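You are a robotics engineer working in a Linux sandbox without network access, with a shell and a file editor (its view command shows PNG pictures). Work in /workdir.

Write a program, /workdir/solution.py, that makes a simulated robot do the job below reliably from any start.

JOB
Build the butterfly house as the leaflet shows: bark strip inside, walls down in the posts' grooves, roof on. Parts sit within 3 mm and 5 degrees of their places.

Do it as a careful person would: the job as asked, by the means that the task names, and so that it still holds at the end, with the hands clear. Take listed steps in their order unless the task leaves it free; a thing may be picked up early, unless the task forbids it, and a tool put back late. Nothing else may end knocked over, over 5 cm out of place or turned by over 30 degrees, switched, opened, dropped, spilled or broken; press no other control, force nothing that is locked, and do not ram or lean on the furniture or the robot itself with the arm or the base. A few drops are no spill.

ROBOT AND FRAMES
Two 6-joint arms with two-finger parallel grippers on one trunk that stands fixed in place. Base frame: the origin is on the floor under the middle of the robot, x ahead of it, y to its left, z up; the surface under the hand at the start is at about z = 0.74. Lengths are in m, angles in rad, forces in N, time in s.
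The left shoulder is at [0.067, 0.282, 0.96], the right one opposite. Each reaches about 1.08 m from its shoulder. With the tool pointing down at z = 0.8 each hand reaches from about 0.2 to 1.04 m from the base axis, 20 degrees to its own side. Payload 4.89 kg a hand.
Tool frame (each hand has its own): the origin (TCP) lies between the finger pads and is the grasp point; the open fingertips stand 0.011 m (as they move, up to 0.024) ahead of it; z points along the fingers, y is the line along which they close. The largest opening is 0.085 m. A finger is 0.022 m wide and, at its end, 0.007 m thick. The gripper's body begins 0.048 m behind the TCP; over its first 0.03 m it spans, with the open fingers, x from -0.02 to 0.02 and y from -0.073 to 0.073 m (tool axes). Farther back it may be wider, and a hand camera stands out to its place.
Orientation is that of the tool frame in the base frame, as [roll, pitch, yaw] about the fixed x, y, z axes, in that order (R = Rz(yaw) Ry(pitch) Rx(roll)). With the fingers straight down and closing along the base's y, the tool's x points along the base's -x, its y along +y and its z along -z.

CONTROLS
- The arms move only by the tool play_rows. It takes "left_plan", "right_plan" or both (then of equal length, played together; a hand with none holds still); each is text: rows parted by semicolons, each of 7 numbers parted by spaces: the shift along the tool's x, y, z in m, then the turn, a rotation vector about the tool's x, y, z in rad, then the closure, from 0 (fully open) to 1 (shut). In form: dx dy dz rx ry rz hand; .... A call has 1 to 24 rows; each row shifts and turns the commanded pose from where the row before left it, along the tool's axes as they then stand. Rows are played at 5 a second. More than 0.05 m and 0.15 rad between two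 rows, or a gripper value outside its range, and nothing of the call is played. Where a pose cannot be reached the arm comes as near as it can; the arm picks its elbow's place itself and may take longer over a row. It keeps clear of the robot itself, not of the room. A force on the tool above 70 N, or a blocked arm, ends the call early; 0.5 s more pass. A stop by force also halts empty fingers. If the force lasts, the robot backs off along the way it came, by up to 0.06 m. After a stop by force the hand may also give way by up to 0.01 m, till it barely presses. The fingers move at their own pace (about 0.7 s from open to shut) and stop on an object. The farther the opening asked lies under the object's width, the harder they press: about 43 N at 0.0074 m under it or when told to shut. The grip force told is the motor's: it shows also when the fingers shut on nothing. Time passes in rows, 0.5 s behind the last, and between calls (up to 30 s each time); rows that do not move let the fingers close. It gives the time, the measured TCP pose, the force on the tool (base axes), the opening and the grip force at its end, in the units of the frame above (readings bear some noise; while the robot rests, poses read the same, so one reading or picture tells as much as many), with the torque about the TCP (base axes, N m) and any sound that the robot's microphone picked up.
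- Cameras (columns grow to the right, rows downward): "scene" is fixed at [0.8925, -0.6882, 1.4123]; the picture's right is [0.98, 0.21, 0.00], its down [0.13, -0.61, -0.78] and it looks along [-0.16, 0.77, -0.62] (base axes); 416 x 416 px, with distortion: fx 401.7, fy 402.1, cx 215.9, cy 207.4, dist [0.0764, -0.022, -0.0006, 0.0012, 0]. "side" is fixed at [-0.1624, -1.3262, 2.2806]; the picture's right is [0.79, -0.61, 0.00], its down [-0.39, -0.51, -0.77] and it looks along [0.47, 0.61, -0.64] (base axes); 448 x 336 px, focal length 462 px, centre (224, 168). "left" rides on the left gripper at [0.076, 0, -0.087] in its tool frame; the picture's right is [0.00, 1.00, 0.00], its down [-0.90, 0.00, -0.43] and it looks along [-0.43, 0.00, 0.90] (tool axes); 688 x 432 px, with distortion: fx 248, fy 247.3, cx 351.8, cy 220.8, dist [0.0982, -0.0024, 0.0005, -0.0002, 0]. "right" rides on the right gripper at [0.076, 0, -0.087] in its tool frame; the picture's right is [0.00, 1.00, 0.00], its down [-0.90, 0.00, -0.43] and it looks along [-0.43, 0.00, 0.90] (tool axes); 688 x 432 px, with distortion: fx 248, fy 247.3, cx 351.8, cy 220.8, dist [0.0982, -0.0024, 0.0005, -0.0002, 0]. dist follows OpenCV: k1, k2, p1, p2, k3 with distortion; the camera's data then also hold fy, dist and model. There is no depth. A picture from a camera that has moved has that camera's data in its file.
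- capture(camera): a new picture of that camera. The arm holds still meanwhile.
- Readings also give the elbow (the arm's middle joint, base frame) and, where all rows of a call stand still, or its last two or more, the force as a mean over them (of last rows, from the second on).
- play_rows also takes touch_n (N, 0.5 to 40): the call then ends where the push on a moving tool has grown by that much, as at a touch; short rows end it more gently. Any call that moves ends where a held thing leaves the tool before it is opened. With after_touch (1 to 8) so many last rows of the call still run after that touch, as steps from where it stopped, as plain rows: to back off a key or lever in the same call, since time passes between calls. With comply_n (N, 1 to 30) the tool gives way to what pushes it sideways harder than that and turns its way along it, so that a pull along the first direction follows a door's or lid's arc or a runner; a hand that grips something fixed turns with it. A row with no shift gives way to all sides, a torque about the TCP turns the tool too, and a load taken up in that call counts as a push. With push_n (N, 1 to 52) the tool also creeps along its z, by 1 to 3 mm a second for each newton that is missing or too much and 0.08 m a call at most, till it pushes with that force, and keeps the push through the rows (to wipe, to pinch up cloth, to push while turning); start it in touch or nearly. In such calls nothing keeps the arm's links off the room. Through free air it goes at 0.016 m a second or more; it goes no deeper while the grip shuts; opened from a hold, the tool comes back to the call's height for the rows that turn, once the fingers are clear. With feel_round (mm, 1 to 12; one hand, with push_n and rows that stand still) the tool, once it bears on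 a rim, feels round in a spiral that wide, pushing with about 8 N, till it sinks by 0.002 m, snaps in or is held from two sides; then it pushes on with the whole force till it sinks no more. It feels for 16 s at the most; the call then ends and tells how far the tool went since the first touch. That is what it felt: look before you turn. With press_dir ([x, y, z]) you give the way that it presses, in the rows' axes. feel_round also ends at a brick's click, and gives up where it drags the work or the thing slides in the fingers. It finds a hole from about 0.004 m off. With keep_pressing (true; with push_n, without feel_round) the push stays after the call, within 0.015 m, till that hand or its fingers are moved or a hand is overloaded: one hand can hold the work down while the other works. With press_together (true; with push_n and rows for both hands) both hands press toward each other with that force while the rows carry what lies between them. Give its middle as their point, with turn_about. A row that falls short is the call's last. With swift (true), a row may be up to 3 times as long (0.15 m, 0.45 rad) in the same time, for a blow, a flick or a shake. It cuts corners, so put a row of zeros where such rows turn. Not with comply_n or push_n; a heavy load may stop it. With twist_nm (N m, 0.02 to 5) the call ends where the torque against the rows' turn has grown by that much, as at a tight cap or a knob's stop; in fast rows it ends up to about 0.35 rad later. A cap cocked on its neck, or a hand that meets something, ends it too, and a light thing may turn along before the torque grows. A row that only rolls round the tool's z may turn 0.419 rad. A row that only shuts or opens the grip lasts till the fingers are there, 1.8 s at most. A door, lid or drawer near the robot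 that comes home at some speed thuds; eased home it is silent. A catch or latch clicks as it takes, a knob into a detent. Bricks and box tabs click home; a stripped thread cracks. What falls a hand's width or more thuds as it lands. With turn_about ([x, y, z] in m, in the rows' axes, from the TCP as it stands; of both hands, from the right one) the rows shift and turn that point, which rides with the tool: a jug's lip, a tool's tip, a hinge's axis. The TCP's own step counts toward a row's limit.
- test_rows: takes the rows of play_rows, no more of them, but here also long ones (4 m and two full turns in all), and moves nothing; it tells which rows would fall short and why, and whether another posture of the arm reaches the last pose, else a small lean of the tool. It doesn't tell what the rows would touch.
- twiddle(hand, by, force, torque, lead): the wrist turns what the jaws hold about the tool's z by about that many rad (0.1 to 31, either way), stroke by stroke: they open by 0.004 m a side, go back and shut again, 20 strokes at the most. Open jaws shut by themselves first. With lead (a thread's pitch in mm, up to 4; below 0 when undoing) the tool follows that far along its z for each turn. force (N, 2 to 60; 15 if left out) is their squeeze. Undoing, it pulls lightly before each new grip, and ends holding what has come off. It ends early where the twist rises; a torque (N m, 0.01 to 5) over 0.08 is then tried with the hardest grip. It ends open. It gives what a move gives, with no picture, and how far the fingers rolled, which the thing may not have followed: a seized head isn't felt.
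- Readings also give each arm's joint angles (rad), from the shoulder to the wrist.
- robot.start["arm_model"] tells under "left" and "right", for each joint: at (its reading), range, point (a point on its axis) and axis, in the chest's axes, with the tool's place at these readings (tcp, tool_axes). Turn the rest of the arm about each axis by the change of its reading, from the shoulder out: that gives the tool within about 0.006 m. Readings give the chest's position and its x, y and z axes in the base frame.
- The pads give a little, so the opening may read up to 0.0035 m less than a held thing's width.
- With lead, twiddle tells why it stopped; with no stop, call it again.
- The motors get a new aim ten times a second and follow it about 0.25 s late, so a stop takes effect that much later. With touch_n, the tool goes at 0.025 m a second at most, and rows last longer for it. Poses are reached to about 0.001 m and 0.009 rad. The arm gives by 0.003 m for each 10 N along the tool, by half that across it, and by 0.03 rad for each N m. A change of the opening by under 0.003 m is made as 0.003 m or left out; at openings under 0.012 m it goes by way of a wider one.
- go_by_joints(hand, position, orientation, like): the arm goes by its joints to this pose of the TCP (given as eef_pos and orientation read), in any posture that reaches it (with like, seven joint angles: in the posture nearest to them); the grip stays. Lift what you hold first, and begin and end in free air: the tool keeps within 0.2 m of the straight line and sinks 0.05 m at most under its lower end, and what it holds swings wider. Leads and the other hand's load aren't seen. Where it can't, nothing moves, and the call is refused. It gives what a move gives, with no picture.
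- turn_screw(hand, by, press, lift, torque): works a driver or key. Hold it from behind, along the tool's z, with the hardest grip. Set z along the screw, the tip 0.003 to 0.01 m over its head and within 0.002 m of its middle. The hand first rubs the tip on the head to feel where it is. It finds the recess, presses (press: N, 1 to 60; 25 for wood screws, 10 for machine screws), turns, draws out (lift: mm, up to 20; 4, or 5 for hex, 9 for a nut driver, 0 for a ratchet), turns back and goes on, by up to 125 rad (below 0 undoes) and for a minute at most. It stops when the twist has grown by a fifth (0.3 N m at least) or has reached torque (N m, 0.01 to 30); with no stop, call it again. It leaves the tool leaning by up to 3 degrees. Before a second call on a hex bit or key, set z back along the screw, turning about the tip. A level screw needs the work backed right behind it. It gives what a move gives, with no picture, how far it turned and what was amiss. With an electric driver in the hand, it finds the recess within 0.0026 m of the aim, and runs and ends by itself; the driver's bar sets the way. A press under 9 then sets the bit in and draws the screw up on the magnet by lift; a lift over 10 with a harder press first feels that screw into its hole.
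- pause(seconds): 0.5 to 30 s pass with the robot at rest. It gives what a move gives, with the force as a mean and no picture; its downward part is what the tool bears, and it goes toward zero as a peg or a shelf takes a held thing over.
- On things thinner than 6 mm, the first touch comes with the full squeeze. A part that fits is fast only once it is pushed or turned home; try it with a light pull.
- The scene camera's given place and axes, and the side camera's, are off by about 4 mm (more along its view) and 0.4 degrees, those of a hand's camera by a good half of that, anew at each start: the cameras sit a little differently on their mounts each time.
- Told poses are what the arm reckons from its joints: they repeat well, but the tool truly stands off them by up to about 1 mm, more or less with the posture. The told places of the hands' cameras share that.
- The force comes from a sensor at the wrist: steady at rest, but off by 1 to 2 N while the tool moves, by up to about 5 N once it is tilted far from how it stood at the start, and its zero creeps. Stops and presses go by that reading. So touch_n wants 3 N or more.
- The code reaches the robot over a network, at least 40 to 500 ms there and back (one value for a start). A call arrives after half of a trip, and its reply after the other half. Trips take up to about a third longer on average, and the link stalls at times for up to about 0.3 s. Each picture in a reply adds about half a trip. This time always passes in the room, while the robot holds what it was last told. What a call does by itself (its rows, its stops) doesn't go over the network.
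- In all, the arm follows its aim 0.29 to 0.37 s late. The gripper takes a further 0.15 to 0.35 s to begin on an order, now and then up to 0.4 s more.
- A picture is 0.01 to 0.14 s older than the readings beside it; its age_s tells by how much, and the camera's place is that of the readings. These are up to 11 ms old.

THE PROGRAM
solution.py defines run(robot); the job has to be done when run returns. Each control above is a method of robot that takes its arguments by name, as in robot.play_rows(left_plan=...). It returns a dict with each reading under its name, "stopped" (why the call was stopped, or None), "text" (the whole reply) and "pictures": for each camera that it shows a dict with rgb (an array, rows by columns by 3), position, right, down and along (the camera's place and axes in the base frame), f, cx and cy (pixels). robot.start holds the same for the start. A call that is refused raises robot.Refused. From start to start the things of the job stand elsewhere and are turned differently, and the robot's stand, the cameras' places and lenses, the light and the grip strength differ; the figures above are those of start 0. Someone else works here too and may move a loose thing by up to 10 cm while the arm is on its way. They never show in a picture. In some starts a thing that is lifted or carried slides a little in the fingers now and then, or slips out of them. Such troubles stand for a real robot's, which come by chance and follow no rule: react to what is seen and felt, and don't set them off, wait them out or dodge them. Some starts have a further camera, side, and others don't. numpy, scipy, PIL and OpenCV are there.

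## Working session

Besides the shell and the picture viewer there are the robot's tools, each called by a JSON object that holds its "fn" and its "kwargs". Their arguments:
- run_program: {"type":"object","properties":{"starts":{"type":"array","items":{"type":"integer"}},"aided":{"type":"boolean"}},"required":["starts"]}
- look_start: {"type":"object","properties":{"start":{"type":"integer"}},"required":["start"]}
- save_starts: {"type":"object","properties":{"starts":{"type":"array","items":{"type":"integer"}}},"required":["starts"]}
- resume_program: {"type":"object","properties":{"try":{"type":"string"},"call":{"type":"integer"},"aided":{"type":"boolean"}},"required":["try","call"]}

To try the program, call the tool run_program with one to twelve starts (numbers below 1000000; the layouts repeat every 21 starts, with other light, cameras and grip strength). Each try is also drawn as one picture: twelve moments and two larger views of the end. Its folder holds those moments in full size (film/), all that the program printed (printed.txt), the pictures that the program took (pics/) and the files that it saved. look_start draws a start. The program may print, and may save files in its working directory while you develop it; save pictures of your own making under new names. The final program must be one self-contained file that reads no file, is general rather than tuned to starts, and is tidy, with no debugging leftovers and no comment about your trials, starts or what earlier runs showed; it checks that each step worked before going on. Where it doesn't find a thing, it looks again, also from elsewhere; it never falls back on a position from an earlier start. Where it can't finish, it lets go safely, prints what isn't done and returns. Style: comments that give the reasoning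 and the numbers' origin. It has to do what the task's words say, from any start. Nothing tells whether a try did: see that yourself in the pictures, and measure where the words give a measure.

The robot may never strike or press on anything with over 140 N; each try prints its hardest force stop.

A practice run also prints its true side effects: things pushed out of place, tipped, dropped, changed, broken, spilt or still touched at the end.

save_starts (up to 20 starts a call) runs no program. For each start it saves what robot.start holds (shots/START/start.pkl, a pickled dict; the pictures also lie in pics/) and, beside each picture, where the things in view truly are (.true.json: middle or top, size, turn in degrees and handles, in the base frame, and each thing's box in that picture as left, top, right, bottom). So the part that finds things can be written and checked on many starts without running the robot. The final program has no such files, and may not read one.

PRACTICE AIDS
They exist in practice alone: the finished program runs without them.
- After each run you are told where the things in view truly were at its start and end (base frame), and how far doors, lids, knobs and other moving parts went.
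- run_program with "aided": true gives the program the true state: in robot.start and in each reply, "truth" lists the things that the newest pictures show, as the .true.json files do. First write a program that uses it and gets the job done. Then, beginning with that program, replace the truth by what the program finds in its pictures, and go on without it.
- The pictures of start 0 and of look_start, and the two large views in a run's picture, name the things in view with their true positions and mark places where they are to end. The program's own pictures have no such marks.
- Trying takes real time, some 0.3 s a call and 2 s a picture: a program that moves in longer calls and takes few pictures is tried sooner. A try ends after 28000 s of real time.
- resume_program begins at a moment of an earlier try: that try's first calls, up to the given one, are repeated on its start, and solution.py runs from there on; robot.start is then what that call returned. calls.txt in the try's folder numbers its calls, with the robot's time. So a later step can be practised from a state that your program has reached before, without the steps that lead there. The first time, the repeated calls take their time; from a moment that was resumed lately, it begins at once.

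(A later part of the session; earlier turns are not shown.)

```bash
cd /workdir; cat src/e_vision.py
```

```text
# ----------------------------------------------------------------------------- pictures

# Colours as log(R/G), log(G/B) and log brightness with the table's grey taken as 1:
# the middle of each, then its spread over light and shade.
COLOURS = {
    'grey': ((0.0, 0.0, 0.0), (0.03, 0.03, 0.6)),
    'black': ((0.02, 0.02, -1.4), (0.08, 0.08, 0.3)),
    'white': ((0.055, 0.09, 0.0), (0.035, 0.045, 0.6)),
    'tan': ((0.19, 0.34, 0.0), (0.045, 0.07, 0.4)),
    'orange': ((0.34, 0.38, -0.05), (0.055, 0.07, 0.3)),
    'brown': ((0.35, 0.32, -1.15), (0.08, 0.09, 0.35)),
    'red': ((0.85, 0.12, -0.3), (0.2, 0.07, 0.4)),
    'yellow': ((0.25, 1.0, -0.25), (0.1, 0.25, 0.4)),
    'green': ((-0.44, 0.4, -0.45), (0.12, 0.1, 0.4)),
    'blue': ((-0.33, -0.37, -0.35), (0.1, 0.1, 0.4)),
}


def sample(image, pixels):
    """The image's values at these places (column, row), between pixels too."""
    flat = np.reshape(pixels, (-1, 2)).astype(np.float32)
    rows = np.resize(flat, (len(flat) // 512 + 1, 512, 2))
    values = cv2.remap(image, rows, None, cv2.INTER_LINEAR, borderMode=cv2.BORDER_REPLICATE)
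    return values.reshape(-1, *image.shape[2:])[:len(flat)].reshape(pixels.shape[:-1] + image.shape[2:])


class Picture:
    """A picture of an arm's camera, with the boxes of the hands as they stood."""

    def __init__(self, shot, arm, hands):
        self.arm, self.hands = arm, hands
        u, _, v = np.linalg.svd(np.column_stack([shot['right'], shot['down'], shot['along']]))
        self.told = shift(*shot['position'])
        self.told[:3, :3] = u @ v
        self.focal = np.array([shot['f'], shot.get('fy', shot['f'])])
        self.centre = np.array([shot['cx'], shot['cy']]) - 0.5
        self.distortion = np.array(shot.get('dist', np.zeros(5)), float)
        rgb = shot['rgb'].astype(np.float32)
        self.size = np.array(rgb.shape[1::-1])
        # Lines of sight, one for every 4 x 4 pixels, as points 1 m ahead of the camera.
        pixels = np.moveaxis(np.mgrid[1.5:self.size[1]:4, 1.5:self.size[0]:4][::-1], 0, -1)
        rays = cv2.undistortPoints((pixels.reshape(-1, 1, 2) - self.centre) / self.focal, np.eye(3), self.distortion)
        self.rays = np.c_[rays[:, 0], np.ones(len(rays))]
        self.clear = self.image_of(self.shows(apply(self.camera, self.rays)))
        self.rgb = cv2.GaussianBlur(rgb / self._table_colour(rgb), (0, 0), 0.6)
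        red, green, blue = np.moveaxis(np.log(self.rgb + 0.08), -1, 0)
        tone = np.stack([red - green, green - blue, (red + green + blue) / 3], -1)
        likeness = {name: np.exp(-0.5 * (((tone - middle) / spread) ** 2).sum(-1))
                    for name, (middle, spread) in COLOURS.items()}
        total = sum(likeness.values()) + 1e-4  # the small rest stands for any other colour
        self.share = {name: (value / total).astype(np.float32) for name, value in likeness.items()}
        # White has only a faint tint; where it is lit, it is brighter than the table in all channels.
        self.share['white'] = np.maximum(self.share['white'], np.clip((self.rgb.min(-1) - 1.12) / 0.2, 0, 1))

    @property
    def camera(self):
        return self.told @ self.arm.mount

    def project(self, points, camera=None):
        """Pixels of base-frame points; what is behind or far beside the camera lands outside."""
        local = apply(inv(self.camera if camera is None else camera), points)
        x, y = np.moveaxis(np.clip(local[..., :2] / np.maximum(local[..., 2:], 1e-4), -2.5, 2.5), -1, 0)
        k1, k2, p1, p2, k3 = self.distortion
        r2 = x * x + y * y
        radial = 1 + r2 * (k1 + r2 * (k2 + r2 * k3))
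        return np.stack([x * radial + 2 * p1 * x * y + p2 * (r2 + 2 * x * x),
                         y * radial + 2 * p2 * x * y + p1 * (r2 + 2 * y * y)], -1) * self.focal + self.centre

    def shows(self, points):
        """Which points are in the picture and not behind a hand."""
        pixels = self.project(points)
        shown = ((pixels > 4) & (pixels < self.size - 5)).all(1)
        shown[shown] = ~self.hands.hide(self.camera[:3, 3], points[shown])
        return shown

    def image_of(self, values):
        """A full-size image from one value for each line of sight."""
        coarse = values.reshape(-1, (self.size[0] + 2) // 4).astype(np.float32)
        return cv2.resize(coarse, tuple(self.size.tolist()), interpolation=cv2.INTER_NEAREST)

    def _table_colour(self, rgb):
        """The table is grey, so its colour takes out the light's strength and cast."""
        points = np.mgrid[0.62:1.1:0.01, -0.7:0.7:0.01, TABLE_Z:1:1].reshape(3, -1).T
        colours = sample(rgb, self.project(points[self.shows(points)])) + 1
        grey = colours[(colours.max(1) < 1.35 * colours.min(1)) & (colours.min(1) > 40)]
        return np.median(grey if len(grey) > 20 else rgb.reshape(-1, 3), 0)


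class Trace:
    """A part's visible edges in one picture, and the picture's own edges near each of them.

    For each sample point: offsets (px, along the edge's normal) and strengths (0 to 1) of up to
    four edges in the picture, and slope, the px by which it moves per m of the point's motion.
    """

    def __init__(self, picture, part, blockers, window):
        kind, eye, axes = part.kind, picture.camera[:3, 3], part.pose[:3, :3]
        points = apply(part.pose, kind.points)
        a, b = kind.face_a @ axes.T, kind.face_b @ axes.T
        facing_a, facing_b = ((face * unit(eye - points)).sum(1) for face in (a, b))
        outline = facing_a * facing_b < 0
        # A face seen nearly edge-on blurs its two edges into one; only the outer one is kept.
        keep = (outline | kind.crisp & (np.minimum(facing_a, facing_b) > 0.12)) & picture.shows(points)
        pixels = picture.project(points)
        motion = np.stack([picture.project(points + 0.1 * MM * axis) - pixels for axis in np.eye(3)], -1) / (0.1 * MM)
        along = np.einsum('nij,nj->ni', motion, kind.steps @ axes.T)
        # Where the view crowds the samples, they are thinned out evenly to one in 2 px.
        keep &= np.linalg.norm(along, axis=1) / 2 > np.arange(len(points)) * 0.618 % 1
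        keep[keep] = ~(blockers.hide(eye, points[keep], 1 * MM) | part.boxes().hide(eye, points[keep], -1 * MM))
        self.points, self.pixels, self.outline = points[keep], pixels[keep], outline[keep]
        motion, along = motion[keep], unit(along[keep])
        outward = np.where((facing_a > facing_b)[:, None], b, a)[keep]
        self.normal = along[:, ::-1] * [1, -1]
        self.normal[np.einsum('ni,nij,nj->n', self.normal, motion, outward) < 0] *= -1
        self.slope = np.einsum('ni,nij->nj', self.normal, motion)

        steps = np.arange(-window - 2, window + 2.1, 0.5)
        line = self.pixels[:, None] + steps[:, None] * self.normal[:, None]
        rgb = sum(sample(picture.rgb, line + k * along[:, None]) for k in (-1.2, 0, 1.2)) / 3
        own = sample(picture.share[part.colour], line)
        change = np.linalg.norm(rgb[:, 2:] - rgb[:, :-2], axis=-1)
        before, here, after = change[:, 2:-4], change[:, 3:-3], change[:, 4:-2]
        inner, outer = own[:, :-8], own[:, 8:]  # the part's colour 2 px to either side
        coloured = np.where(self.outline[:, None], inner * (1 - 0.5 * outer), np.maximum(inner, outer))
        strength = (here >= before) * (here > after) * here ** 2 / (here ** 2 + 0.06 ** 2) * (0.15 + 0.85 * coloured)
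        offset = steps[4:-4] + 0.25 * (after - before) / np.maximum(2 * here - before - after, 1e-6)
        strongest = np.argsort(-strength, 1)[:, :4]
        self.strengths = np.take_along_axis(strength, strongest, 1)
        self.offsets = np.take_along_axis(np.clip(offset, -99, 99), strongest, 1)

    def rows(self, frame):
        """px per unit of a twist of the part about this frame."""
        slope = self.slope @ frame[:3, :3]
        return np.c_[slope, np.cross(apply(inv(frame), self.points), slope)]


def matches(offsets, strengths, predicted, width):
    """For each sample the offset of the edge that suits the prediction best, and how well."""
    value = strengths * np.exp(-0.5 * ((offsets - predicted[:, None]) / width) ** 2)
    best = np.arange(len(value)), value.argmax(1)
    return offsets[best], value[best]


def solve(rows, traces, start, widths):
    """Robust least squares for unknowns of unit prior spread that stand at start now.

    Samples of one edge share their errors, so each counts as good to 1 px only.
    """
    offsets, strengths = (np.concatenate([getattr(t, name) for t in traces]) for name in ('offsets', 'strengths'))
    step = np.zeros(len(start))
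    for width in widths:
        offset, weight = matches(offsets, strengths, rows @ step, width)
        step = np.linalg.solve((rows.T * weight) @ rows + np.eye(len(step)), rows.T @ (weight * offset) - start)
    return step


def fit(pictures, parts, things, spread, frame=None):
    """Move these parts, as one body, till their edges lie on the pictures' edges.

    spread is how far off they may be (three shifts, three turns) in the axes of frame, by
    default the base's at the first part. Gives the share of their edges that was found.
    A seventh unknown swells the outline, else blur that widens it would pass for nearness.
    """
    frame = shift(*parts[0].pose[:3, 3]) if frame is None else frame
    spread, first = np.array(spread), [part.pose for part in parts]
    blockers = [Boxes.joined([t.boxes() for t in things if t is not part]) for part in parts]
    random = np.random.default_rng(0)
    state, support = np.zeros(7), 0.0
    for window in (16, 6, 3):
        traces = [Trace(picture, part, others, window)
                  for picture in pictures for part, others in zip(parts, blockers)]
        if sum(len(t.points) for t in traces) < 12:
            return 0.0
        rows = np.concatenate([np.c_[t.rows(frame) * spread, 0.4 * t.outline] for t in traces])
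        offsets, strengths = (np.concatenate([getattr(t, name) for t in traces]) for name in ('offsets', 'strengths'))
        if window == 16:
            # Parallel edges lie close together, so whole poses are tried first, ever nearer to the best.
            some = random.permutation(len(rows))[:250]
            tries = np.zeros((30, 7))
            for scatter, width in ((1.2, 2.0), (0.5, 1.4), (0.2, 1.0)):
                tries = np.r_[tries, np.repeat(tries, 40, 0) + scatter * random.normal(size=(1200, 7))]
                miss = (tries @ rows[some].T)[..., None] - offsets[some]
                score = (strengths[some] * np.exp(-0.5 * (miss / width) ** 2)).max(2).mean(1)
                tries = tries[np.argsort(0.002 * (tries ** 2).sum(1) - score)[:30]]
            state = tries[0]
        else:
            state[6] = 0
            step = solve(rows, traces, state, (1.5, 1.2, 1.0, 0.8) if window == 6 else (0.8, 0.7, 0.7))
            support = matches(offsets, strengths, rows @ step, 1.0)[1].mean()
            state = state + step
        for part, pose in zip(parts, first):
            part.pose = frame @ twist(state[:6] * spread) @ inv(frame) @ pose
    return support


def marks_seen(pictures, part, things):
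    """Above 0 if the part's marks show where its pose puts them, below 0 if they are missing.

    The nearer and the more square-on a mark is seen, the more it counts.
    """
    if part.colour not in MARKS:
        return 0.0
    points, beside, normals = np.swapaxes(MARKS[part.colour], 0, 1)
    points, beside = apply(part.pose, points * MM), apply(part.pose, beside * MM)
    others = Boxes.joined([t.boxes() for t in things if t is not part])
    total = 0.0
    for picture in pictures:
        eye = picture.camera[:3, 3]
        facing = (normals @ part.pose[:3, :3].T * unit(eye - points)).sum(1)
        weights = np.maximum(facing - 0.25, 0) * (0.2 / np.linalg.norm(eye - points, axis=1)) ** 3
        for ends in (points, beside):
            weights *= picture.shows(ends) & ~others.hide(eye, ends)
        one, other = (np.log(sample(picture.rgb, picture.project(ends)) + 0.08) for ends in (points, beside))
        total += weights @ (np.minimum(np.linalg.norm(one - other, axis=1) / 0.25, 2) - 1)
    return total


def turn_to_marks(pictures, part, things):
    """Turn a square part by as many quarters as its marks clearly call for. True if it was turned."""
    poses = [part.pose @ spin for spin in QUARTER_TURNS]
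    quarters = np.argmax([marks_seen(pictures, part.at(pose), things) for pose in poses] + np.array([0.1, 0, 0, 0]))
    part.pose = poses[quarters]
    return quarters > 0


def calibrate(pictures, parts, things):
    """Find how the cameras sit on their mounts, along with these parts' places on the table.

    The pictures must be taken with the hands turned in different ways.
    """
    arms = list(dict.fromkeys(picture.arm for picture in pictures))
    spreads = np.array([[2 * MM, 2 * MM, 4 * MM] + [0.3 * DEG] * 3] * len(arms)  # mounts, as stated
                       + [[0.4 * MM] * 3 + [0.03 * DEG] * 3] * len(pictures)   # the arm's own error
                       + [[5 * MM, 5 * MM, 0, 0, 0, 5 * DEG]] * len(parts))
    state = np.zeros_like(spreads)
    state[:len(arms)] = [untwist(arm.mount) for arm in arms] / spreads[:len(arms)]
    told, first = [picture.told for picture in pictures], [part.pose for part in parts]
    for window, widths in ((9, (4, 3, 2, 1.5)), (4, (1.5, 1.2, 1.0)), (3, (0.8, 0.7))):
        traces, rows = [], []
        for (i, picture), (j, part) in itertools.product(enumerate(pictures), enumerate(parts)):
            trace = Trace(picture, part, Boxes.joined([t.boxes() for t in things if t is not part]), window)
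            row = np.zeros((len(trace.points), *spreads.shape))
            row[:, arms.index(picture.arm)] = row[:, len(arms) + i] = -trace.rows(picture.camera)
            row[:, len(arms) + len(pictures) + j] = trace.rows(part.pose)
            traces.append(trace)
            rows.append((row * spreads).reshape(-1, spreads.size))
        state += solve(np.concatenate(rows), traces, state.ravel(), widths).reshape(-1, 6)
        twists = iter(map(twist, state * spreads))
        for arm in arms:
            arm.mount = next(twists)
        for picture, pose in zip(pictures, told):
            picture.told = pose @ next(twists)
        for part, pose in zip(parts, first):
            part.pose = pose @ next(twists)


class Colouring:
    """Scores poses of a part: its colour should fill its outline and stop just outside.

    What known things hide says nothing, nor does their own colour if it is the same.
    """

    def __init__(self, pictures, part, things):
        self.pictures, self.half = pictures, part.kind.solids.halves[0]
        self.random = np.random.default_rng(0)
        others = [thing for thing in things if thing is not part]
        blockers = Boxes.joined([thing.boxes() for thing in others])
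        alike = Boxes.joined([thing.boxes() for thing in others if thing.colour == part.colour])
        self.layers = []
        for picture in pictures:
            eye, ends = picture.camera[:3, 3], apply(picture.camera, picture.rays)
            depth = np.minimum(blockers.reach(eye, ends), 9)
            telling = picture.clear * picture.image_of(alike.reach(eye, ends, 2 * MM) > depth)
            own = picture.share[part.colour]
            if part.colour == 'white':  # dim shadows near wood have that tint too
                own = np.minimum(1, 2 * own * np.clip((picture.rgb.mean(-1) - 0.6) / 0.5, 0, 1))
            self.layers.append(np.dstack([own, telling, picture.image_of(depth)]))

    def votes(self, points):
        """For each picture: whether it tells about each point, and the share of the colour there."""
        for picture, layers in zip(self.pictures, self.layers):
            own, telling, depth = np.moveaxis(sample(layers, picture.project(points)), -1, 0)
            yield telling * ((points - picture.camera[:3, 3]) @ picture.camera[:3, 2] < depth + 5 * MM), own

    def likely(self, points):
        tells, own = np.swapaxes(list(self.votes(points)), 0, 1)
        return (tells * own).sum(0) / (tells.sum(0) + 1)

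    def score(self, middles, axes):
        """Of poses of the part's body, given by their middles and axes."""
        n = 60
        inside, outside = self.random.uniform(-1, 1, (2, n, 3))
        outside /= np.abs(outside).max(1, keepdims=True)
        outside *= self.half + self.random.uniform(0.04, 0.15, (n, 1)) * np.linalg.norm(self.half)
        points = middles[:, None] + np.r_[inside * self.half, outside] @ axes.swapaxes(1, 2)
        total, told = 0, 0
        for picture, (tells, own) in zip(self.pictures, self.votes(points)):
            eye = (picture.camera[:3, 3] - middles)[:, None] @ axes
            ring = tells[:, n:] * np.isinf(first_hit(eye, outside - eye, self.half))
            spill = (ring * own[:, n:]).sum(1) / (ring.sum(1) + 1)
            total += (tells[:, :n] * (own[:, :n] - spill[:, None])).mean(1)
            told += tells[:, :n].mean(1)
        sunk = TABLE_Z - (middles[:, 2] - np.abs(axes[:, 2]) @ self.half)
        return total / (told + 0.15 * len(self.pictures)) - np.maximum(sunk, 0) / 0.05


def locate(pictures, part, things, rest=None, near=None, count=3):
    """The likeliest poses of a part by its colour, best first: [(score, pose)].

    rest is the part's pose on the table up to a shift and a turn about the upright; without it
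    the part may lie in any way. Random poses around points of its colour are bred and culled.
    """
    colouring, random = Colouring(pictures, part, things), np.random.default_rng(0)
    body = part.kind.solids.poses[0]
    low, high = ((0.5, -0.75), (1.25, 0.75)) if near is None else (near[:2] - 0.08, near[:2] + 0.08)
    heights = [4, 12, 22, 33, 45, 60, 80, 100, 125, 145] if rest is None else [(rest @ body)[2, 3] / MM]
    grid = np.stack(np.meshgrid(*map(np.arange, low, high, [7 * MM] * 2), TABLE_Z + np.array(heights) * MM), -1)
    grid = grid.reshape(-1, 3)
    weights = colouring.likely(grid) ** 4 + 1e-12
    middles = grid[random.choice(len(grid), 2400, p=weights / weights.sum())]
    if rest is None:
        # Most things come to rest on one of their faces.
        faces = Rotation.create_group('O').as_matrix()[random.integers(24, size=1600)]
        axes = np.r_[faces, Rotation.random(800, random).as_matrix()]
    else:
        axes = np.tile(rest[:3, :3], (len(middles), 1, 1))
    axes = Rotation.from_rotvec(random.uniform(0, 2 * np.pi, (len(axes), 1)) * UP).as_matrix() @ axes
    size = np.linalg.norm(colouring.half)
    for scatter in size * np.array([0.25, 0.16, 0.1, 0.06, 0.04, 0.025, 0.015, 0]):
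        scores = colouring.score(middles, axes)
        # Keep the best of poses that differ, so that one good guess doesn't crowd out the rest.
        spans = np.c_[middles, ((axes * colouring.half) @ axes.swapaxes(1, 2)).reshape(-1, 9)]
        kept, left = [], scores.copy()
        for _ in range(24):
            kept.append(left.argmax())
            distance = np.linalg.norm(spans - spans[kept[-1]], axis=1)
            left -= (distance < (1.5 * scatter or 0.3 * size)) + 0.03 * (distance < 0.5 * size)
        if not scatter:
            break
        parents = np.repeat(kept, 30)
        steps = random.normal(size=(len(parents), 2, 3)) * scatter
        steps[::30] = 0
        steps[:, 1] /= size
        level = (random.random(len(parents)) < 0.4) | (rest is not None)
        steps[level] *= [(1, 1, rest is None), (0, 0, 1)]
        middles, axes = middles[parents] + steps[:, 0], Rotation.from_rotvec(steps[:, 1]).as_matrix() @ axes[parents]
    found = []
    for i in kept[:count]:
        pose = shift(*middles[i])
        pose[:3, :3] = axes[i]
        found.append((scores[i], pose @ inv(body)))
    return found


def settled(part, pose, things):
    """The pose laid flat on each face that points down at all, on the table or on what stands there."""
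    kind, body = part.kind, pose @ part.kind.body
    others = Boxes.joined([thing.boxes() for thing in things if thing is not part])
    for axis in np.flatnonzero(np.abs(body[2, :3]) > 0.35):
        normal = body[:3, axis] * np.sign(body[2, axis])
        flat = turn(*unit(np.cross(normal, UP)) * np.arccos(min(normal[2], 1))) @ body @ inv(kind.body)
        flat = shift(*body[:3, 3] - (flat @ kind.body)[:3, 3]) @ flat
        drop = kind.solids.at(flat).bounds()[0][:, 2].min() - TABLE_Z
        poses = [shift(z=lift * MM - drop) @ flat for lift in (0, 20, 30)]  # table, board, holders
        yield next((pose for pose in poses if kind.solids.at(pose).gap(others) > -6 * MM), poses[0])


def find_standing(pictures, part, things, rest=np.eye(4)):
    """Give a thing that stands as it should its likeliest pose. Returns how well colour and edges agree."""
    size = np.linalg.norm(part.kind.half[:2])
    options = []
    spins = range(0, 180, 30) if part.kind is BARK else [0]  # colour tells little of so slim a thing's turn
    for (score, pose), spin in itertools.product(locate(pictures, part, things, rest), spins):
        spread = (6 * MM, 6 * MM, 0, 0, 0, 6 * MM / size)
        support = fit(pictures, [part.at(pose @ turn(z=spin * DEG))], things, spread)
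        options.append(((score + support) / 2, part.pose))
    note(part.name[:6] + ' %.2f' % max(o[0] for o in options))
    score, part.pose = best_of(options)
    return score


def find_loose(pictures, part, things):
    """Better the rough pose of a part that may lie in any way. Returns how well colour and edges agree."""
    kind, colouring, starts = part.kind, Colouring(pictures, part, things), [part.pose]
    for _, pose in locate(pictures, part, things, near=part.middle(), count=2):
        for either in (pose, pose @ kind.upside_down):
            starts += [either, *settled(part, either, things)]

    def likeliest(poses, marks_weight):
        options = []
        for pose in poses:
            support = fit(pictures, [part.at(pose)], things, [3 * MM] * 3 + [4 * DEG] * 3, shift(*part.middle()))
            upright = 0.5 * part.pose[2, 2]  # a fall seldom ends in a headstand
            options.append((support, marks_weight * (marks_seen(pictures, part, things) + upright), part.pose))
        supports, marks, poses = map(np.array, zip(*options))
        bodies = poses @ kind.body
        scores = supports + colouring.score(bodies[:, :3, 3], bodies[:, :3, :3])
        if marks_weight: note(' '.join('%.2f/%.2f' % pair for pair in zip(scores, marks)))
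        best = (scores + marks).argmax()
        return scores[best] / 2, poses[best]

    # The outline is the same either way up, and a post's also after a quarter turn.
    spins = QUARTER_TURNS[:4 if kind is POST else 1]
    _, best = likeliest(starts, 0)
    score, part.pose = likeliest([best @ flip @ spin for flip in (np.eye(4), kind.upside_down) for spin in spins], 0.1)
    return score
```

```bash
cd /workdir; cat src/d_plan.py
```

```text
# ----------------------------------------------------------------------------- planning

TABLE = Boxes([shift(1.0, 0.0, TABLE_Z - 0.1)], [(0.6, 1.5, 0.1)])
MARGIN = 4 * MM      # least gap between the robot and a thing that it isn't to touch
SLACK = 10 * MM      # the jaws are this much wider than a part while they pass over it
STAND_OFF = 65 * MM  # a part is looked at from this far back along the fingers
DETOUR_COST = 12     # dearer plans give way to those that grip the part more than once
MEETING = (0.78, 0.0, 1.02)  # where the hands pass a part: over the table and all that is on it
RUN_UP = 0.13        # from this far back the second hand comes straight in


class Entry:
    """The way into a seat: the part leans so that one corner of its lower end goes in first.

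    side gives the signs of that corner's x and y. Poses are the part's, in the seat's frame.
    """

    # For each kind: the size of its lower end (mm), its tilts (degrees), the seat's depth and the
    # height over the seat's mouth for the last look (mm). A peg tilts as far as its play allows
    # at a depth of 4 mm; a wall's tilt lifts one end by 9 mm.
    WAYS = {BARK: (BARK.peg, (7, 9.5), 15, 30), POST: (POST.peg, (8, 8), 15, 30),
            WALL: ((79, 0), (6.5, 0), 120, 16), ROOF: ((0, 0), (0, 0), 12, 16)}

    def __init__(self, kind, side):
        size, tilt, depth, hover = map(np.array, self.WAYS[kind])
        self.size, self.tilt, self.depth, self.hover = size * MM, tilt * DEG, depth * MM, hover * MM
        self.side = np.array(side, float)
        self.corner = np.r_[self.side * self.size / 2, 0]

    def pose(self, height, out=0.0, lean=1.0):
        """The corner this high over the mouth and this far outward of its own place."""
        tilt = lean * self.side * self.tilt
        return (shift(*self.corner + np.r_[self.side * out, self.depth + height])
                @ turn(-tilt[1], tilt[0]) @ shift(*-self.corner))


def entries(kind):
    """The ways in, each with a cost. A post pushes the loose board a little on its way in;
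    along the board's diagonal that doesn't turn it, and pulling is steadier than shoving."""
    if kind is POST:
        sides = {(-1, -1): 0, (1, 1): 0.3, (1, -1): 1, (-1, 1): 1}
    elif kind is BARK:
        sides = dict.fromkeys(rectangle(2, 2), 0)
    elif kind is WALL:
        sides = {(1, 0): 0, (-1, 0): 0}
    else:
        sides = {(0, 0): 0}
    return [(Entry(kind, side), cost) for side, cost in sides.items()]


class Grip:
    """The tool's pose in a part's frame, and the part's width between the pads."""

    def __init__(self, pose, width, cost=0.0, on_top=True):
        self.pose, self.width, self.cost, self.on_top = pose, width, cost, on_top
        self.opening = min(width + SLACK, OPEN)
        # Fingers on a wall's ends would meet the posts; it is let go this high and slides home.
        self.early = 30 * MM if width > 0.07 else 0.0


def top_grips(kind):
    """Grips on a part's top end. The pads lie flat on two faces and the hand may slant about
    the line between them, which lengthens the reach by up to 0.16 m. A slant of about 15
    degrees with the camera underneath gives the best view of the part's lower end."""
    for (about, width, height, cost), slant in itertools.product(kind.holds, range(-50, 51, 5)):
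        pose = shift(z=height * MM) @ turn(z=about * DEG) @ turn(y=-slant * DEG) @ HAND_DOWN
        yield Grip(pose, width * MM, cost + ((slant - 15) / 30) ** 2 + (slant < 0))


def side_grips(kind):
    """Grips anywhere on a part's body and from any side, for one that lies or is to be passed on.

    The fingertips go in to several depths. The less of the pads bears, the more they slant and
    the farther off the middle they are, the dearer the grip.
    """
    pad = np.mgrid[-10:11:2, 0:1, -24.5:0:1].reshape(3, -1).T * MM  # one point for each 2 square mm
    narrow = [axis for axis in range(3) if 2 * kind.half[axis] < OPEN - MARGIN]
    for axis, sign, angle in itertools.product(narrow, (1, -1), np.arange(0, 360, 15) * DEG):
        y, width = sign * np.eye(3)[axis], 2 * kind.half[axis]
        z = np.roll([0, np.cos(angle), np.sin(angle)], axis)
        axes = np.column_stack([np.cross(y, z), y, z])
        across = kind.half @ np.abs(axes[:, 0])
        for aside in np.arange(-4, 5) * 14 * MM:
            if abs(aside) > max(across - 10 * MM, 0):
                continue
            entry = first_hit(axes @ [aside, 0, -1], z, kind.half) - 1
            most = 25
            for depth in np.array([2, 3.3, 4.6, 7, 10.5, 15, 21]) * MM + entry:
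                area = 2 * (np.abs((pad + [aside, 0, depth]) @ axes.T) < kind.half).all(1).sum()
                if area > most:
                    most, pose = area, shift(*axes @ [aside, 0, depth - fingertip(width)])
                    pose[:3, :3] = axes
                    cost = 150 / area + abs(np.sin(2 * angle)) + (aside / 0.05) ** 2
                    yield Grip(kind.body @ pose, width, cost, on_top=False)


def draw_height(part, things):
    """How far a part has to rise to be clear of all that it touches."""
    boxes = part.boxes()
    tops = [thing.boxes().bounds()[1][:, 2].max() for thing in things
            if thing is not part and thing.kind is not LEAFLET and boxes.gap(thing.boxes()) < 1 * MM]
    return max(tops, default=TABLE_Z) - boxes.bounds()[0][:, 2].min() + 8 * MM


class Planner:
    """Checks an arm's poses against its reach, the things on the table and any more boxes.

    The tins are not among the things: they stand at the back, beyond the reach of the hands.
    """

    def __init__(self, linkage, things, *more):
        self.linkage = linkage
        self.room = Boxes.joined([TABLE, *more] + [thing.boxes() for thing in things])
        tops = [thing.boxes().bounds()[1][:, 2].max() for thing in things if thing.kind is not LEAFLET]
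        self.ceiling = max([TABLE_Z + 0.15, *tops]) + 0.02

    def gap(self, poses, opening, load=None):
        moving = Boxes.joined([hand_boxes(opening)] + ([load] if load else []))
        return Boxes.joined([moving.at(poses), self.linkage.boxes(poses)]).gap(self.room)

    def route(self, start, goal, opening, load=None):
        """Poses from start to goal: up, over the top of everything, and down. None if blocked."""
        ends = self.linkage.postures([start, goal])
        moving = Boxes.joined([hand_boxes(opening)] + ([load] if load else []))
        # An end may itself be nearer to something than MARGIN; no way can mend that.
        needed = min(MARGIN, self.gap([start, goal], opening, load) - 1 * MM)
        spacing = [0.015, 0.012, 0.012, 0.04, 0.04, 0.06]
        for extra in np.arange(0, 0.19, 0.03):
            tops = ends.copy()
            for top, pose in zip(tops, (start, goal)):
                top[2] += max(0, self.ceiling + extra - moving.at(pose).bounds()[0][:, 2].min())
                top[1] = min(top[1], np.sqrt(STRETCH ** 2 - top[2] ** 2))
            rise, over, fall = (self.linkage.poses(np.linspace(a, b, 2 + int(np.abs((b - a) / spacing).max())))
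                                for a, b in zip([ends[0], *tops], [*tops, ends[1]]))
            poses = np.r_[rise[1:], over[1:], fall[1:]]
            if (moving.at(over).bounds()[0][:, 2].min() > self.ceiling - 0.005
                    and self.gap(poses, opening, load) >= needed):
                return poses
        return None

    def cost(self, poses, opening):
        """Less reach to spare and narrower gaps cost more; inf if it can't be done."""
        spare = self.linkage.spare(poses)
        if spare < 0:
            return np.inf
        gap = self.gap(poses, opening)
        if gap < MARGIN:
            return np.inf
        return max(0, 1 - spare / 0.02) + max(0, 1 - gap / 0.012)

    def pick_cost(self, pose, grip, draw=10 * MM):
        """Of taking a part from this pose, or of setting it down there. Once shut, the
        fingertips may be within half a millimetre of what it lies on."""
        swing = fingertip(grip.width) - fingertip(grip.opening)
        tool = pose @ grip.pose @ shift(z=swing + 0.5 * MM - MARGIN)
        return self._leave_cost(tool, grip, shift(z=draw) @ tool)

    def _leave_cost(self, tool, grip, *more):
        """Of the way between a part and the stand-off, where the jaws open wide for the camera."""
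        back = tool @ shift(z=-STAND_OFF)
        cost = self.cost([tool, tool @ shift(z=-STAND_OFF / 2), back, *more], grip.opening)
        return cost if np.isinf(cost) or self.gap([back], OPEN) > MARGIN else np.inf

    def seat_cost(self, kind, seat, grip, ways):
        """The cheapest (cost, turn, entry) for this grip, over the part's equal turns and the ways in."""
        best = (np.inf, None, None)
        for spin in kind.turns:
            cost = self._leave_cost(seat @ spin @ shift(z=grip.early) @ grip.pose, grip)
            for entry, extra in ways:
                if cost + extra < best[0]:
                    way = [entry.pose(entry.hover), entry.pose(-4 * MM), entry.pose(-8 * MM, lean=0)]
                    total = cost + extra + self.cost(seat @ spin @ way @ grip.pose, grip.width)
                    if total < best[0]:
                        best = (total, spin, entry)
        return best

    def views(self, point):
        """Tool poses from which the camera sees this point from about 0.25 m."""
        for heading, slant, roll, back in itertools.product(range(0, 360, 45), (10, 35), (0, 180), (0.13, 0.2)):
            pose = (shift(*point) @ turn(z=heading * DEG) @ turn(y=-slant * DEG)
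                    @ shift(z=back) @ turn(z=roll * DEG) @ HAND_DOWN)
            if self.linkage.spare(pose) > 0 and self.gap([pose], OPEN) > 0.02:
                yield pose


def free_spots(things):
    """Places on the table well clear of all things. They lie among them, so not off the table."""
    corners = np.concatenate([apply(t.pose, t.kind.points)[:, :2] for t in things])
    spots = np.mgrid[0.5:1.0:0.02, -0.4:0.4:0.02].reshape(2, -1).T
    spots = spots[Delaunay(corners).find_simplex(spots) >= 0]
    boxes = Boxes.joined([t.boxes() for t in things])
    pillar = Boxes.spanning((-1, 1, -1, 1, 0, 200))
    room = np.array([pillar.at(shift(x, y, TABLE_Z)).gap(boxes, 0.09) for x, y in spots])
    chosen = []
    for i in np.argsort(np.linalg.norm(spots - (0.7, 0), axis=1) - 4 * room):
        if room[i] > 0.035 and all(np.linalg.norm(spots[i] - other) > 0.06 for other in chosen):
            chosen.append(spots[i])
    return chosen[:6]


class Plan:
    """An arm's grip on a part, and where it takes the part: by an entry into a seat (given in the
    board's frame), to a spot on the table, or to a spot in the air where the plan then takes over.
    With a drag, the fingertips only press on the part and lead it through those poses."""

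    def __init__(self, cost=np.inf, arm=None, grip=None, seat=None, entry=None, spot=None, then=None, drag=None):
        self.cost, self.arm, self.grip = cost, arm, grip
        self.seat, self.entry, self.spot, self.then, self.drag = seat, entry, spot, then, drag


def by_cost(plans):
    return sorted((plan for plan in plans if np.isfinite(plan.cost)), key=lambda plan: plan.cost)


class Errand:
    """Finds ways to bring one part from where it is, on the table or in a hand, into one seat."""

    def __init__(self, arms, part, seat, board, things):
        self.part, self.seat, self.board = part, seat, board
        self.things = [thing for thing in things if thing is not part]
        self.planners = {arm: Planner(arm.linkage, self.things) for arm in arms}
        self.boxes = Boxes.joined([thing.boxes() for thing in self.things])
        self.draw = draw_height(part, things)
        # From the second try on the costs are shaken up, so that one way isn't tried over and over.
        random = np.random.default_rng(part.tries)
        self.whim = lambda: min(part.tries, 2) * random.random()
        self.ways = [(entry, cost + self.whim()) for entry, cost in entries(part.kind)]

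    def from_spot(self, spot):
        return Errand(self.planners, self.part.ghost(spot), self.seat, self.board, self.things)

    def starts(self, grips, worthwhile=lambda cost: True):
        """The grips that can be had on the part, as plans that lead nowhere yet."""
        holders = [arm for arm in self.planners if arm.part is self.part]
        for arm in holders:
            yield Plan(0.0, arm, arm.grip)
        for grip in [] if holders else by_cost(grips):
            for arm, planner in self.planners.items():
                if worthwhile(grip.cost) and (self.part.pose @ grip.pose)[2, 2] < -0.4:
                    cost = grip.cost + self.whim() + planner.pick_cost(self.part.pose, grip, self.draw)
                    if np.isfinite(cost):
                        yield Plan(cost, arm, grip)

    def seated(self, start):
        cost, spin, entry = self.planners[start.arm].seat_cost(
            self.part.kind, self.board.pose @ self.seat, start.grip, self.ways)
        return Plan() if entry is None else Plan(start.cost + cost, start.arm, start.grip, self.seat @ spin, entry)

    def direct(self):
        best = Plan()
        for start in self.starts(top_grips(self.part.kind), lambda cost: cost < best.cost):
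            if start.grip.on_top and start.cost < best.cost:
                best = min(best, self.seated(start), key=lambda plan: plan.cost)
        return best

    def staged(self):
        """Stand the part on the table, where another grip or the other arm can carry on."""
        kind, best = self.part.kind, Plan()
        starts = by_cost(self.starts(top_grips(kind)))[:40]
        for (x, y), yaw in itertools.product(free_spots(self.things), np.arange(0, 360 / len(kind.turns), 30)):
            spot = shift(x, y, TABLE_Z) @ turn(z=yaw * DEG)
            if kind.solids.at(spot).gap(self.boxes) < 0.015:
                continue
            first = Plan()
            for start, spin in itertools.product(starts, kind.turns):
                if start.cost < min(first.cost, best.cost):
                    cost = start.cost + self.planners[start.arm].pick_cost(spot @ spin, start.grip)
                    if cost < first.cost:
                        first = Plan(cost, start.arm, start.grip, spot=spot @ spin)
            if first.cost < best.cost:
                first.cost += self.from_spot(spot).direct().cost
                best = min(best, first, key=lambda plan: plan.cost)
        return best

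    def meeting(self, one, other):
        """A pose of the part in which both these plans' hands can hold it, or None.

        The hands come down from left and right, some 90 degrees apart.
        """
        left, right = sorted((one, other), key=lambda plan: -plan.arm.linkage.shoulder[1])
        tools = np.array([left.grip.pose, right.grip.pose])
        if not -0.6 < tools[0, :3, 2] @ tools[1, :3, 2] < 0.35:
            return None
        hands = [Boxes.joined([hand_boxes(plan.grip.opening).at([tool, tool @ shift(z=-STAND_OFF / 2)]),
                               hand_boxes(OPEN).at(tool @ shift(z=-STAND_OFF))])
                 for plan, tool in zip((left, right), tools)]
        if hands[0].gap(hands[1]) < 3 * MARGIN:
            return None
        y, z = unit(tools[1, :3, 2] - tools[0, :3, 2]), -unit(tools[:, :3, 2].sum(0))
        frame = shift(*tools[:, :3, 3].mean(0))
        frame[:3, :3] = np.column_stack([np.cross(y, z), y, z])
        for about, slant in itertools.product((0, 25, -25), (10, 30)):
            pose = shift(*MEETING) @ turn(z=about * DEG) @ turn(y=-slant * DEG) @ inv(frame)
            if all(self.planners[plan.arm].cost([pose @ tool, pose @ tool @ shift(z=-RUN_UP)], OPEN) == 0
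                   for plan, tool in zip((left, right), tools)):
                return pose
        return None

    def passed(self, start, takers):
        """The cheapest plan in which start's hand passes the part to one of these, sorted by cost."""
        for then in takers:
            spot = None if then.arm is start.arm else self.meeting(start, then)
            if spot is not None:
                return Plan(start.cost + then.cost + 3, start.arm, start.grip, spot=spot, then=then)
        return Plan()

    def handed_over(self):
        """Pass the part to the other hand; if need be, back again too."""
        kind, sides = self.part.kind, list(side_grips(self.part.kind))
        starts = by_cost(self.starts([*top_grips(kind), *sides]))
        takers = by_cost(self.seated(Plan(grip.cost, arm, grip))
                         for arm in self.planners for grip in top_grips(kind)) if starts else []
        best = self.cheapest(starts, takers)
        if best.cost > DETOUR_COST:
            middles = by_cost(self.passed(Plan(grip.cost, arm, grip), takers)
                              for arm in self.planners for grip in by_cost(sides)[:150])
            best = min(best, self.cheapest(starts, middles), key=lambda plan: plan.cost)
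        return best

    def cheapest(self, starts, takers):
        best = Plan()
        for start in starts:
            options = [then for then in takers if start.cost + then.cost + 3 < best.cost]
            best = min(best, self.passed(start, options), key=lambda plan: plan.cost)
        return best

    def best(self):
        """A wall can't stand on its tapered edge, and the roof's knob has room for one hand only."""
        plans = [self.direct()]
        if plans[0].cost > DETOUR_COST and self.part.kind is not WALL:
            plans.append(self.staged())
        if min(plan.cost for plan in plans) > DETOUR_COST and self.part.kind is not ROOF:
            plans.append(self.handed_over())
        return min(plans, key=lambda plan: plan.cost)

    def slides(self):
        """The free ways to slide and turn the part on the table, each as a chain of its poses.
        Those come first that end in an open place, well within reach, after a short way."""
        kind, ways = self.part.kind, []
        body = self.part.pose @ kind.body
        least = min(self.part.boxes().gap(self.boxes), 3 * MM) - 1 * MM
        for heading, length, spin in itertools.product(
                np.arange(0, 360, 20) * DEG, (0.02, 0.05, 0.08, 0.12, 0.16, 0.2), (0, 0.6, -0.6, 1.2, -1.2)):
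            end = turn(z=spin) @ body
            end[:3, 3] = body[:3, 3] + length * turn(z=heading)[:3, 0]
            way = between(body, end, 0.012, 0.08) @ inv(kind.body)
            if kind.solids.at(way).gap(self.boxes) > least:
                x, y = end[:2, 3]
                astray = max(0, x - 0.88, 0.72 - x) + max(0, abs(y) - 0.45)
                room = kind.solids.at(way[-1]).gap(self.boxes, 0.04)
                ways.append((10 * astray - room / 0.04 + 2 * length + 0.3 * abs(spin) + 0.2 * self.whim(), way))
        return [way for _, way in sorted(ways, key=lambda option: option[0])]

    def presses(self, rise):
        """Plans that set the fingertips' lower edge on the part's upper face, at most this far
        over its lowest spot. Two tips set apart can also turn the part."""
        body, half = self.part.pose @ self.part.kind.body, self.part.kind.half
        up = np.abs(body[2, :3]).argmax()
        spans = [np.unique(np.array([-1, 0, 1]) * max(size - 12 * MM, 0)) for size in half]
        spans[up] = [half[up] * np.sign(body[2, up])]
        points = apply(body, np.array(list(itertools.product(*spans))))
        level = body[:3, np.abs(body[2, :3]).argmin()]
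        for contact, apart, heading, slant, roll in itertools.product(
                points[points[:, 2] < points[:, 2].min() + rise], (0, 45 * MM), range(0, 360, 45), range(5, 56, 10), (1, -1)):
            frame = shift(*contact) @ turn(z=np.arctan2(level[1], level[0]) + heading * DEG)
            tips = apply(inv(body) @ frame, np.outer([1, -1], [0, apart / 2 + 4 * MM, 0]))
            if apart and (np.abs(tips) > half + 1 * MM).any():
                continue
            tool = (frame @ turn(y=-slant * DEG) @ turn(z=(1 - roll) * 90 * DEG)
                    @ HAND_DOWN @ shift(-roll * 11 * MM, 0, -fingertip(apart)))
            grip = Grip(inv(self.part.pose) @ tool, apart, slant / 60 + 20 * np.linalg.norm(contact - body[:3, 3]))
            for arm, planner in self.planners.items():
                yield Plan(grip.cost + planner.pick_cost(self.part.pose, grip) + self.whim(), arm, grip)

    def dragged(self):
        """Draw a lying part that no grip gets at to where one does, or at least to a better place.

        It is pressed on its low side if may be, else what it leans on would be drawn along.
        """
        presses = (by_cost(self.presses(5 * MM)) or by_cost(self.presses(np.inf)))[:200]
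        plans, sides = [], by_cost(side_grips(self.part.kind))[:300]
        for way in self.slides():
            turned = not np.allclose(way[-1, :3, :3], self.part.pose[:3, :3])
            press = next((press for press in presses if (press.grip.width or not turned) and np.isfinite(
                self.planners[press.arm].cost(way @ press.grip.pose, press.grip.width)
                + self.planners[press.arm].pick_cost(way[-1], press.grip))), None)
            if press:
                spot = min(settled(self.part, way[-1], self.things), key=lambda pose: self.part.ghost(pose).middle()[2])
                plans.append(Plan(press.cost, press.arm, press.grip, spot=spot, drag=way))
                if any(self.from_spot(spot).starts(sides)):
                    return plans[-1]
        return plans[0] if plans else Plan()
```

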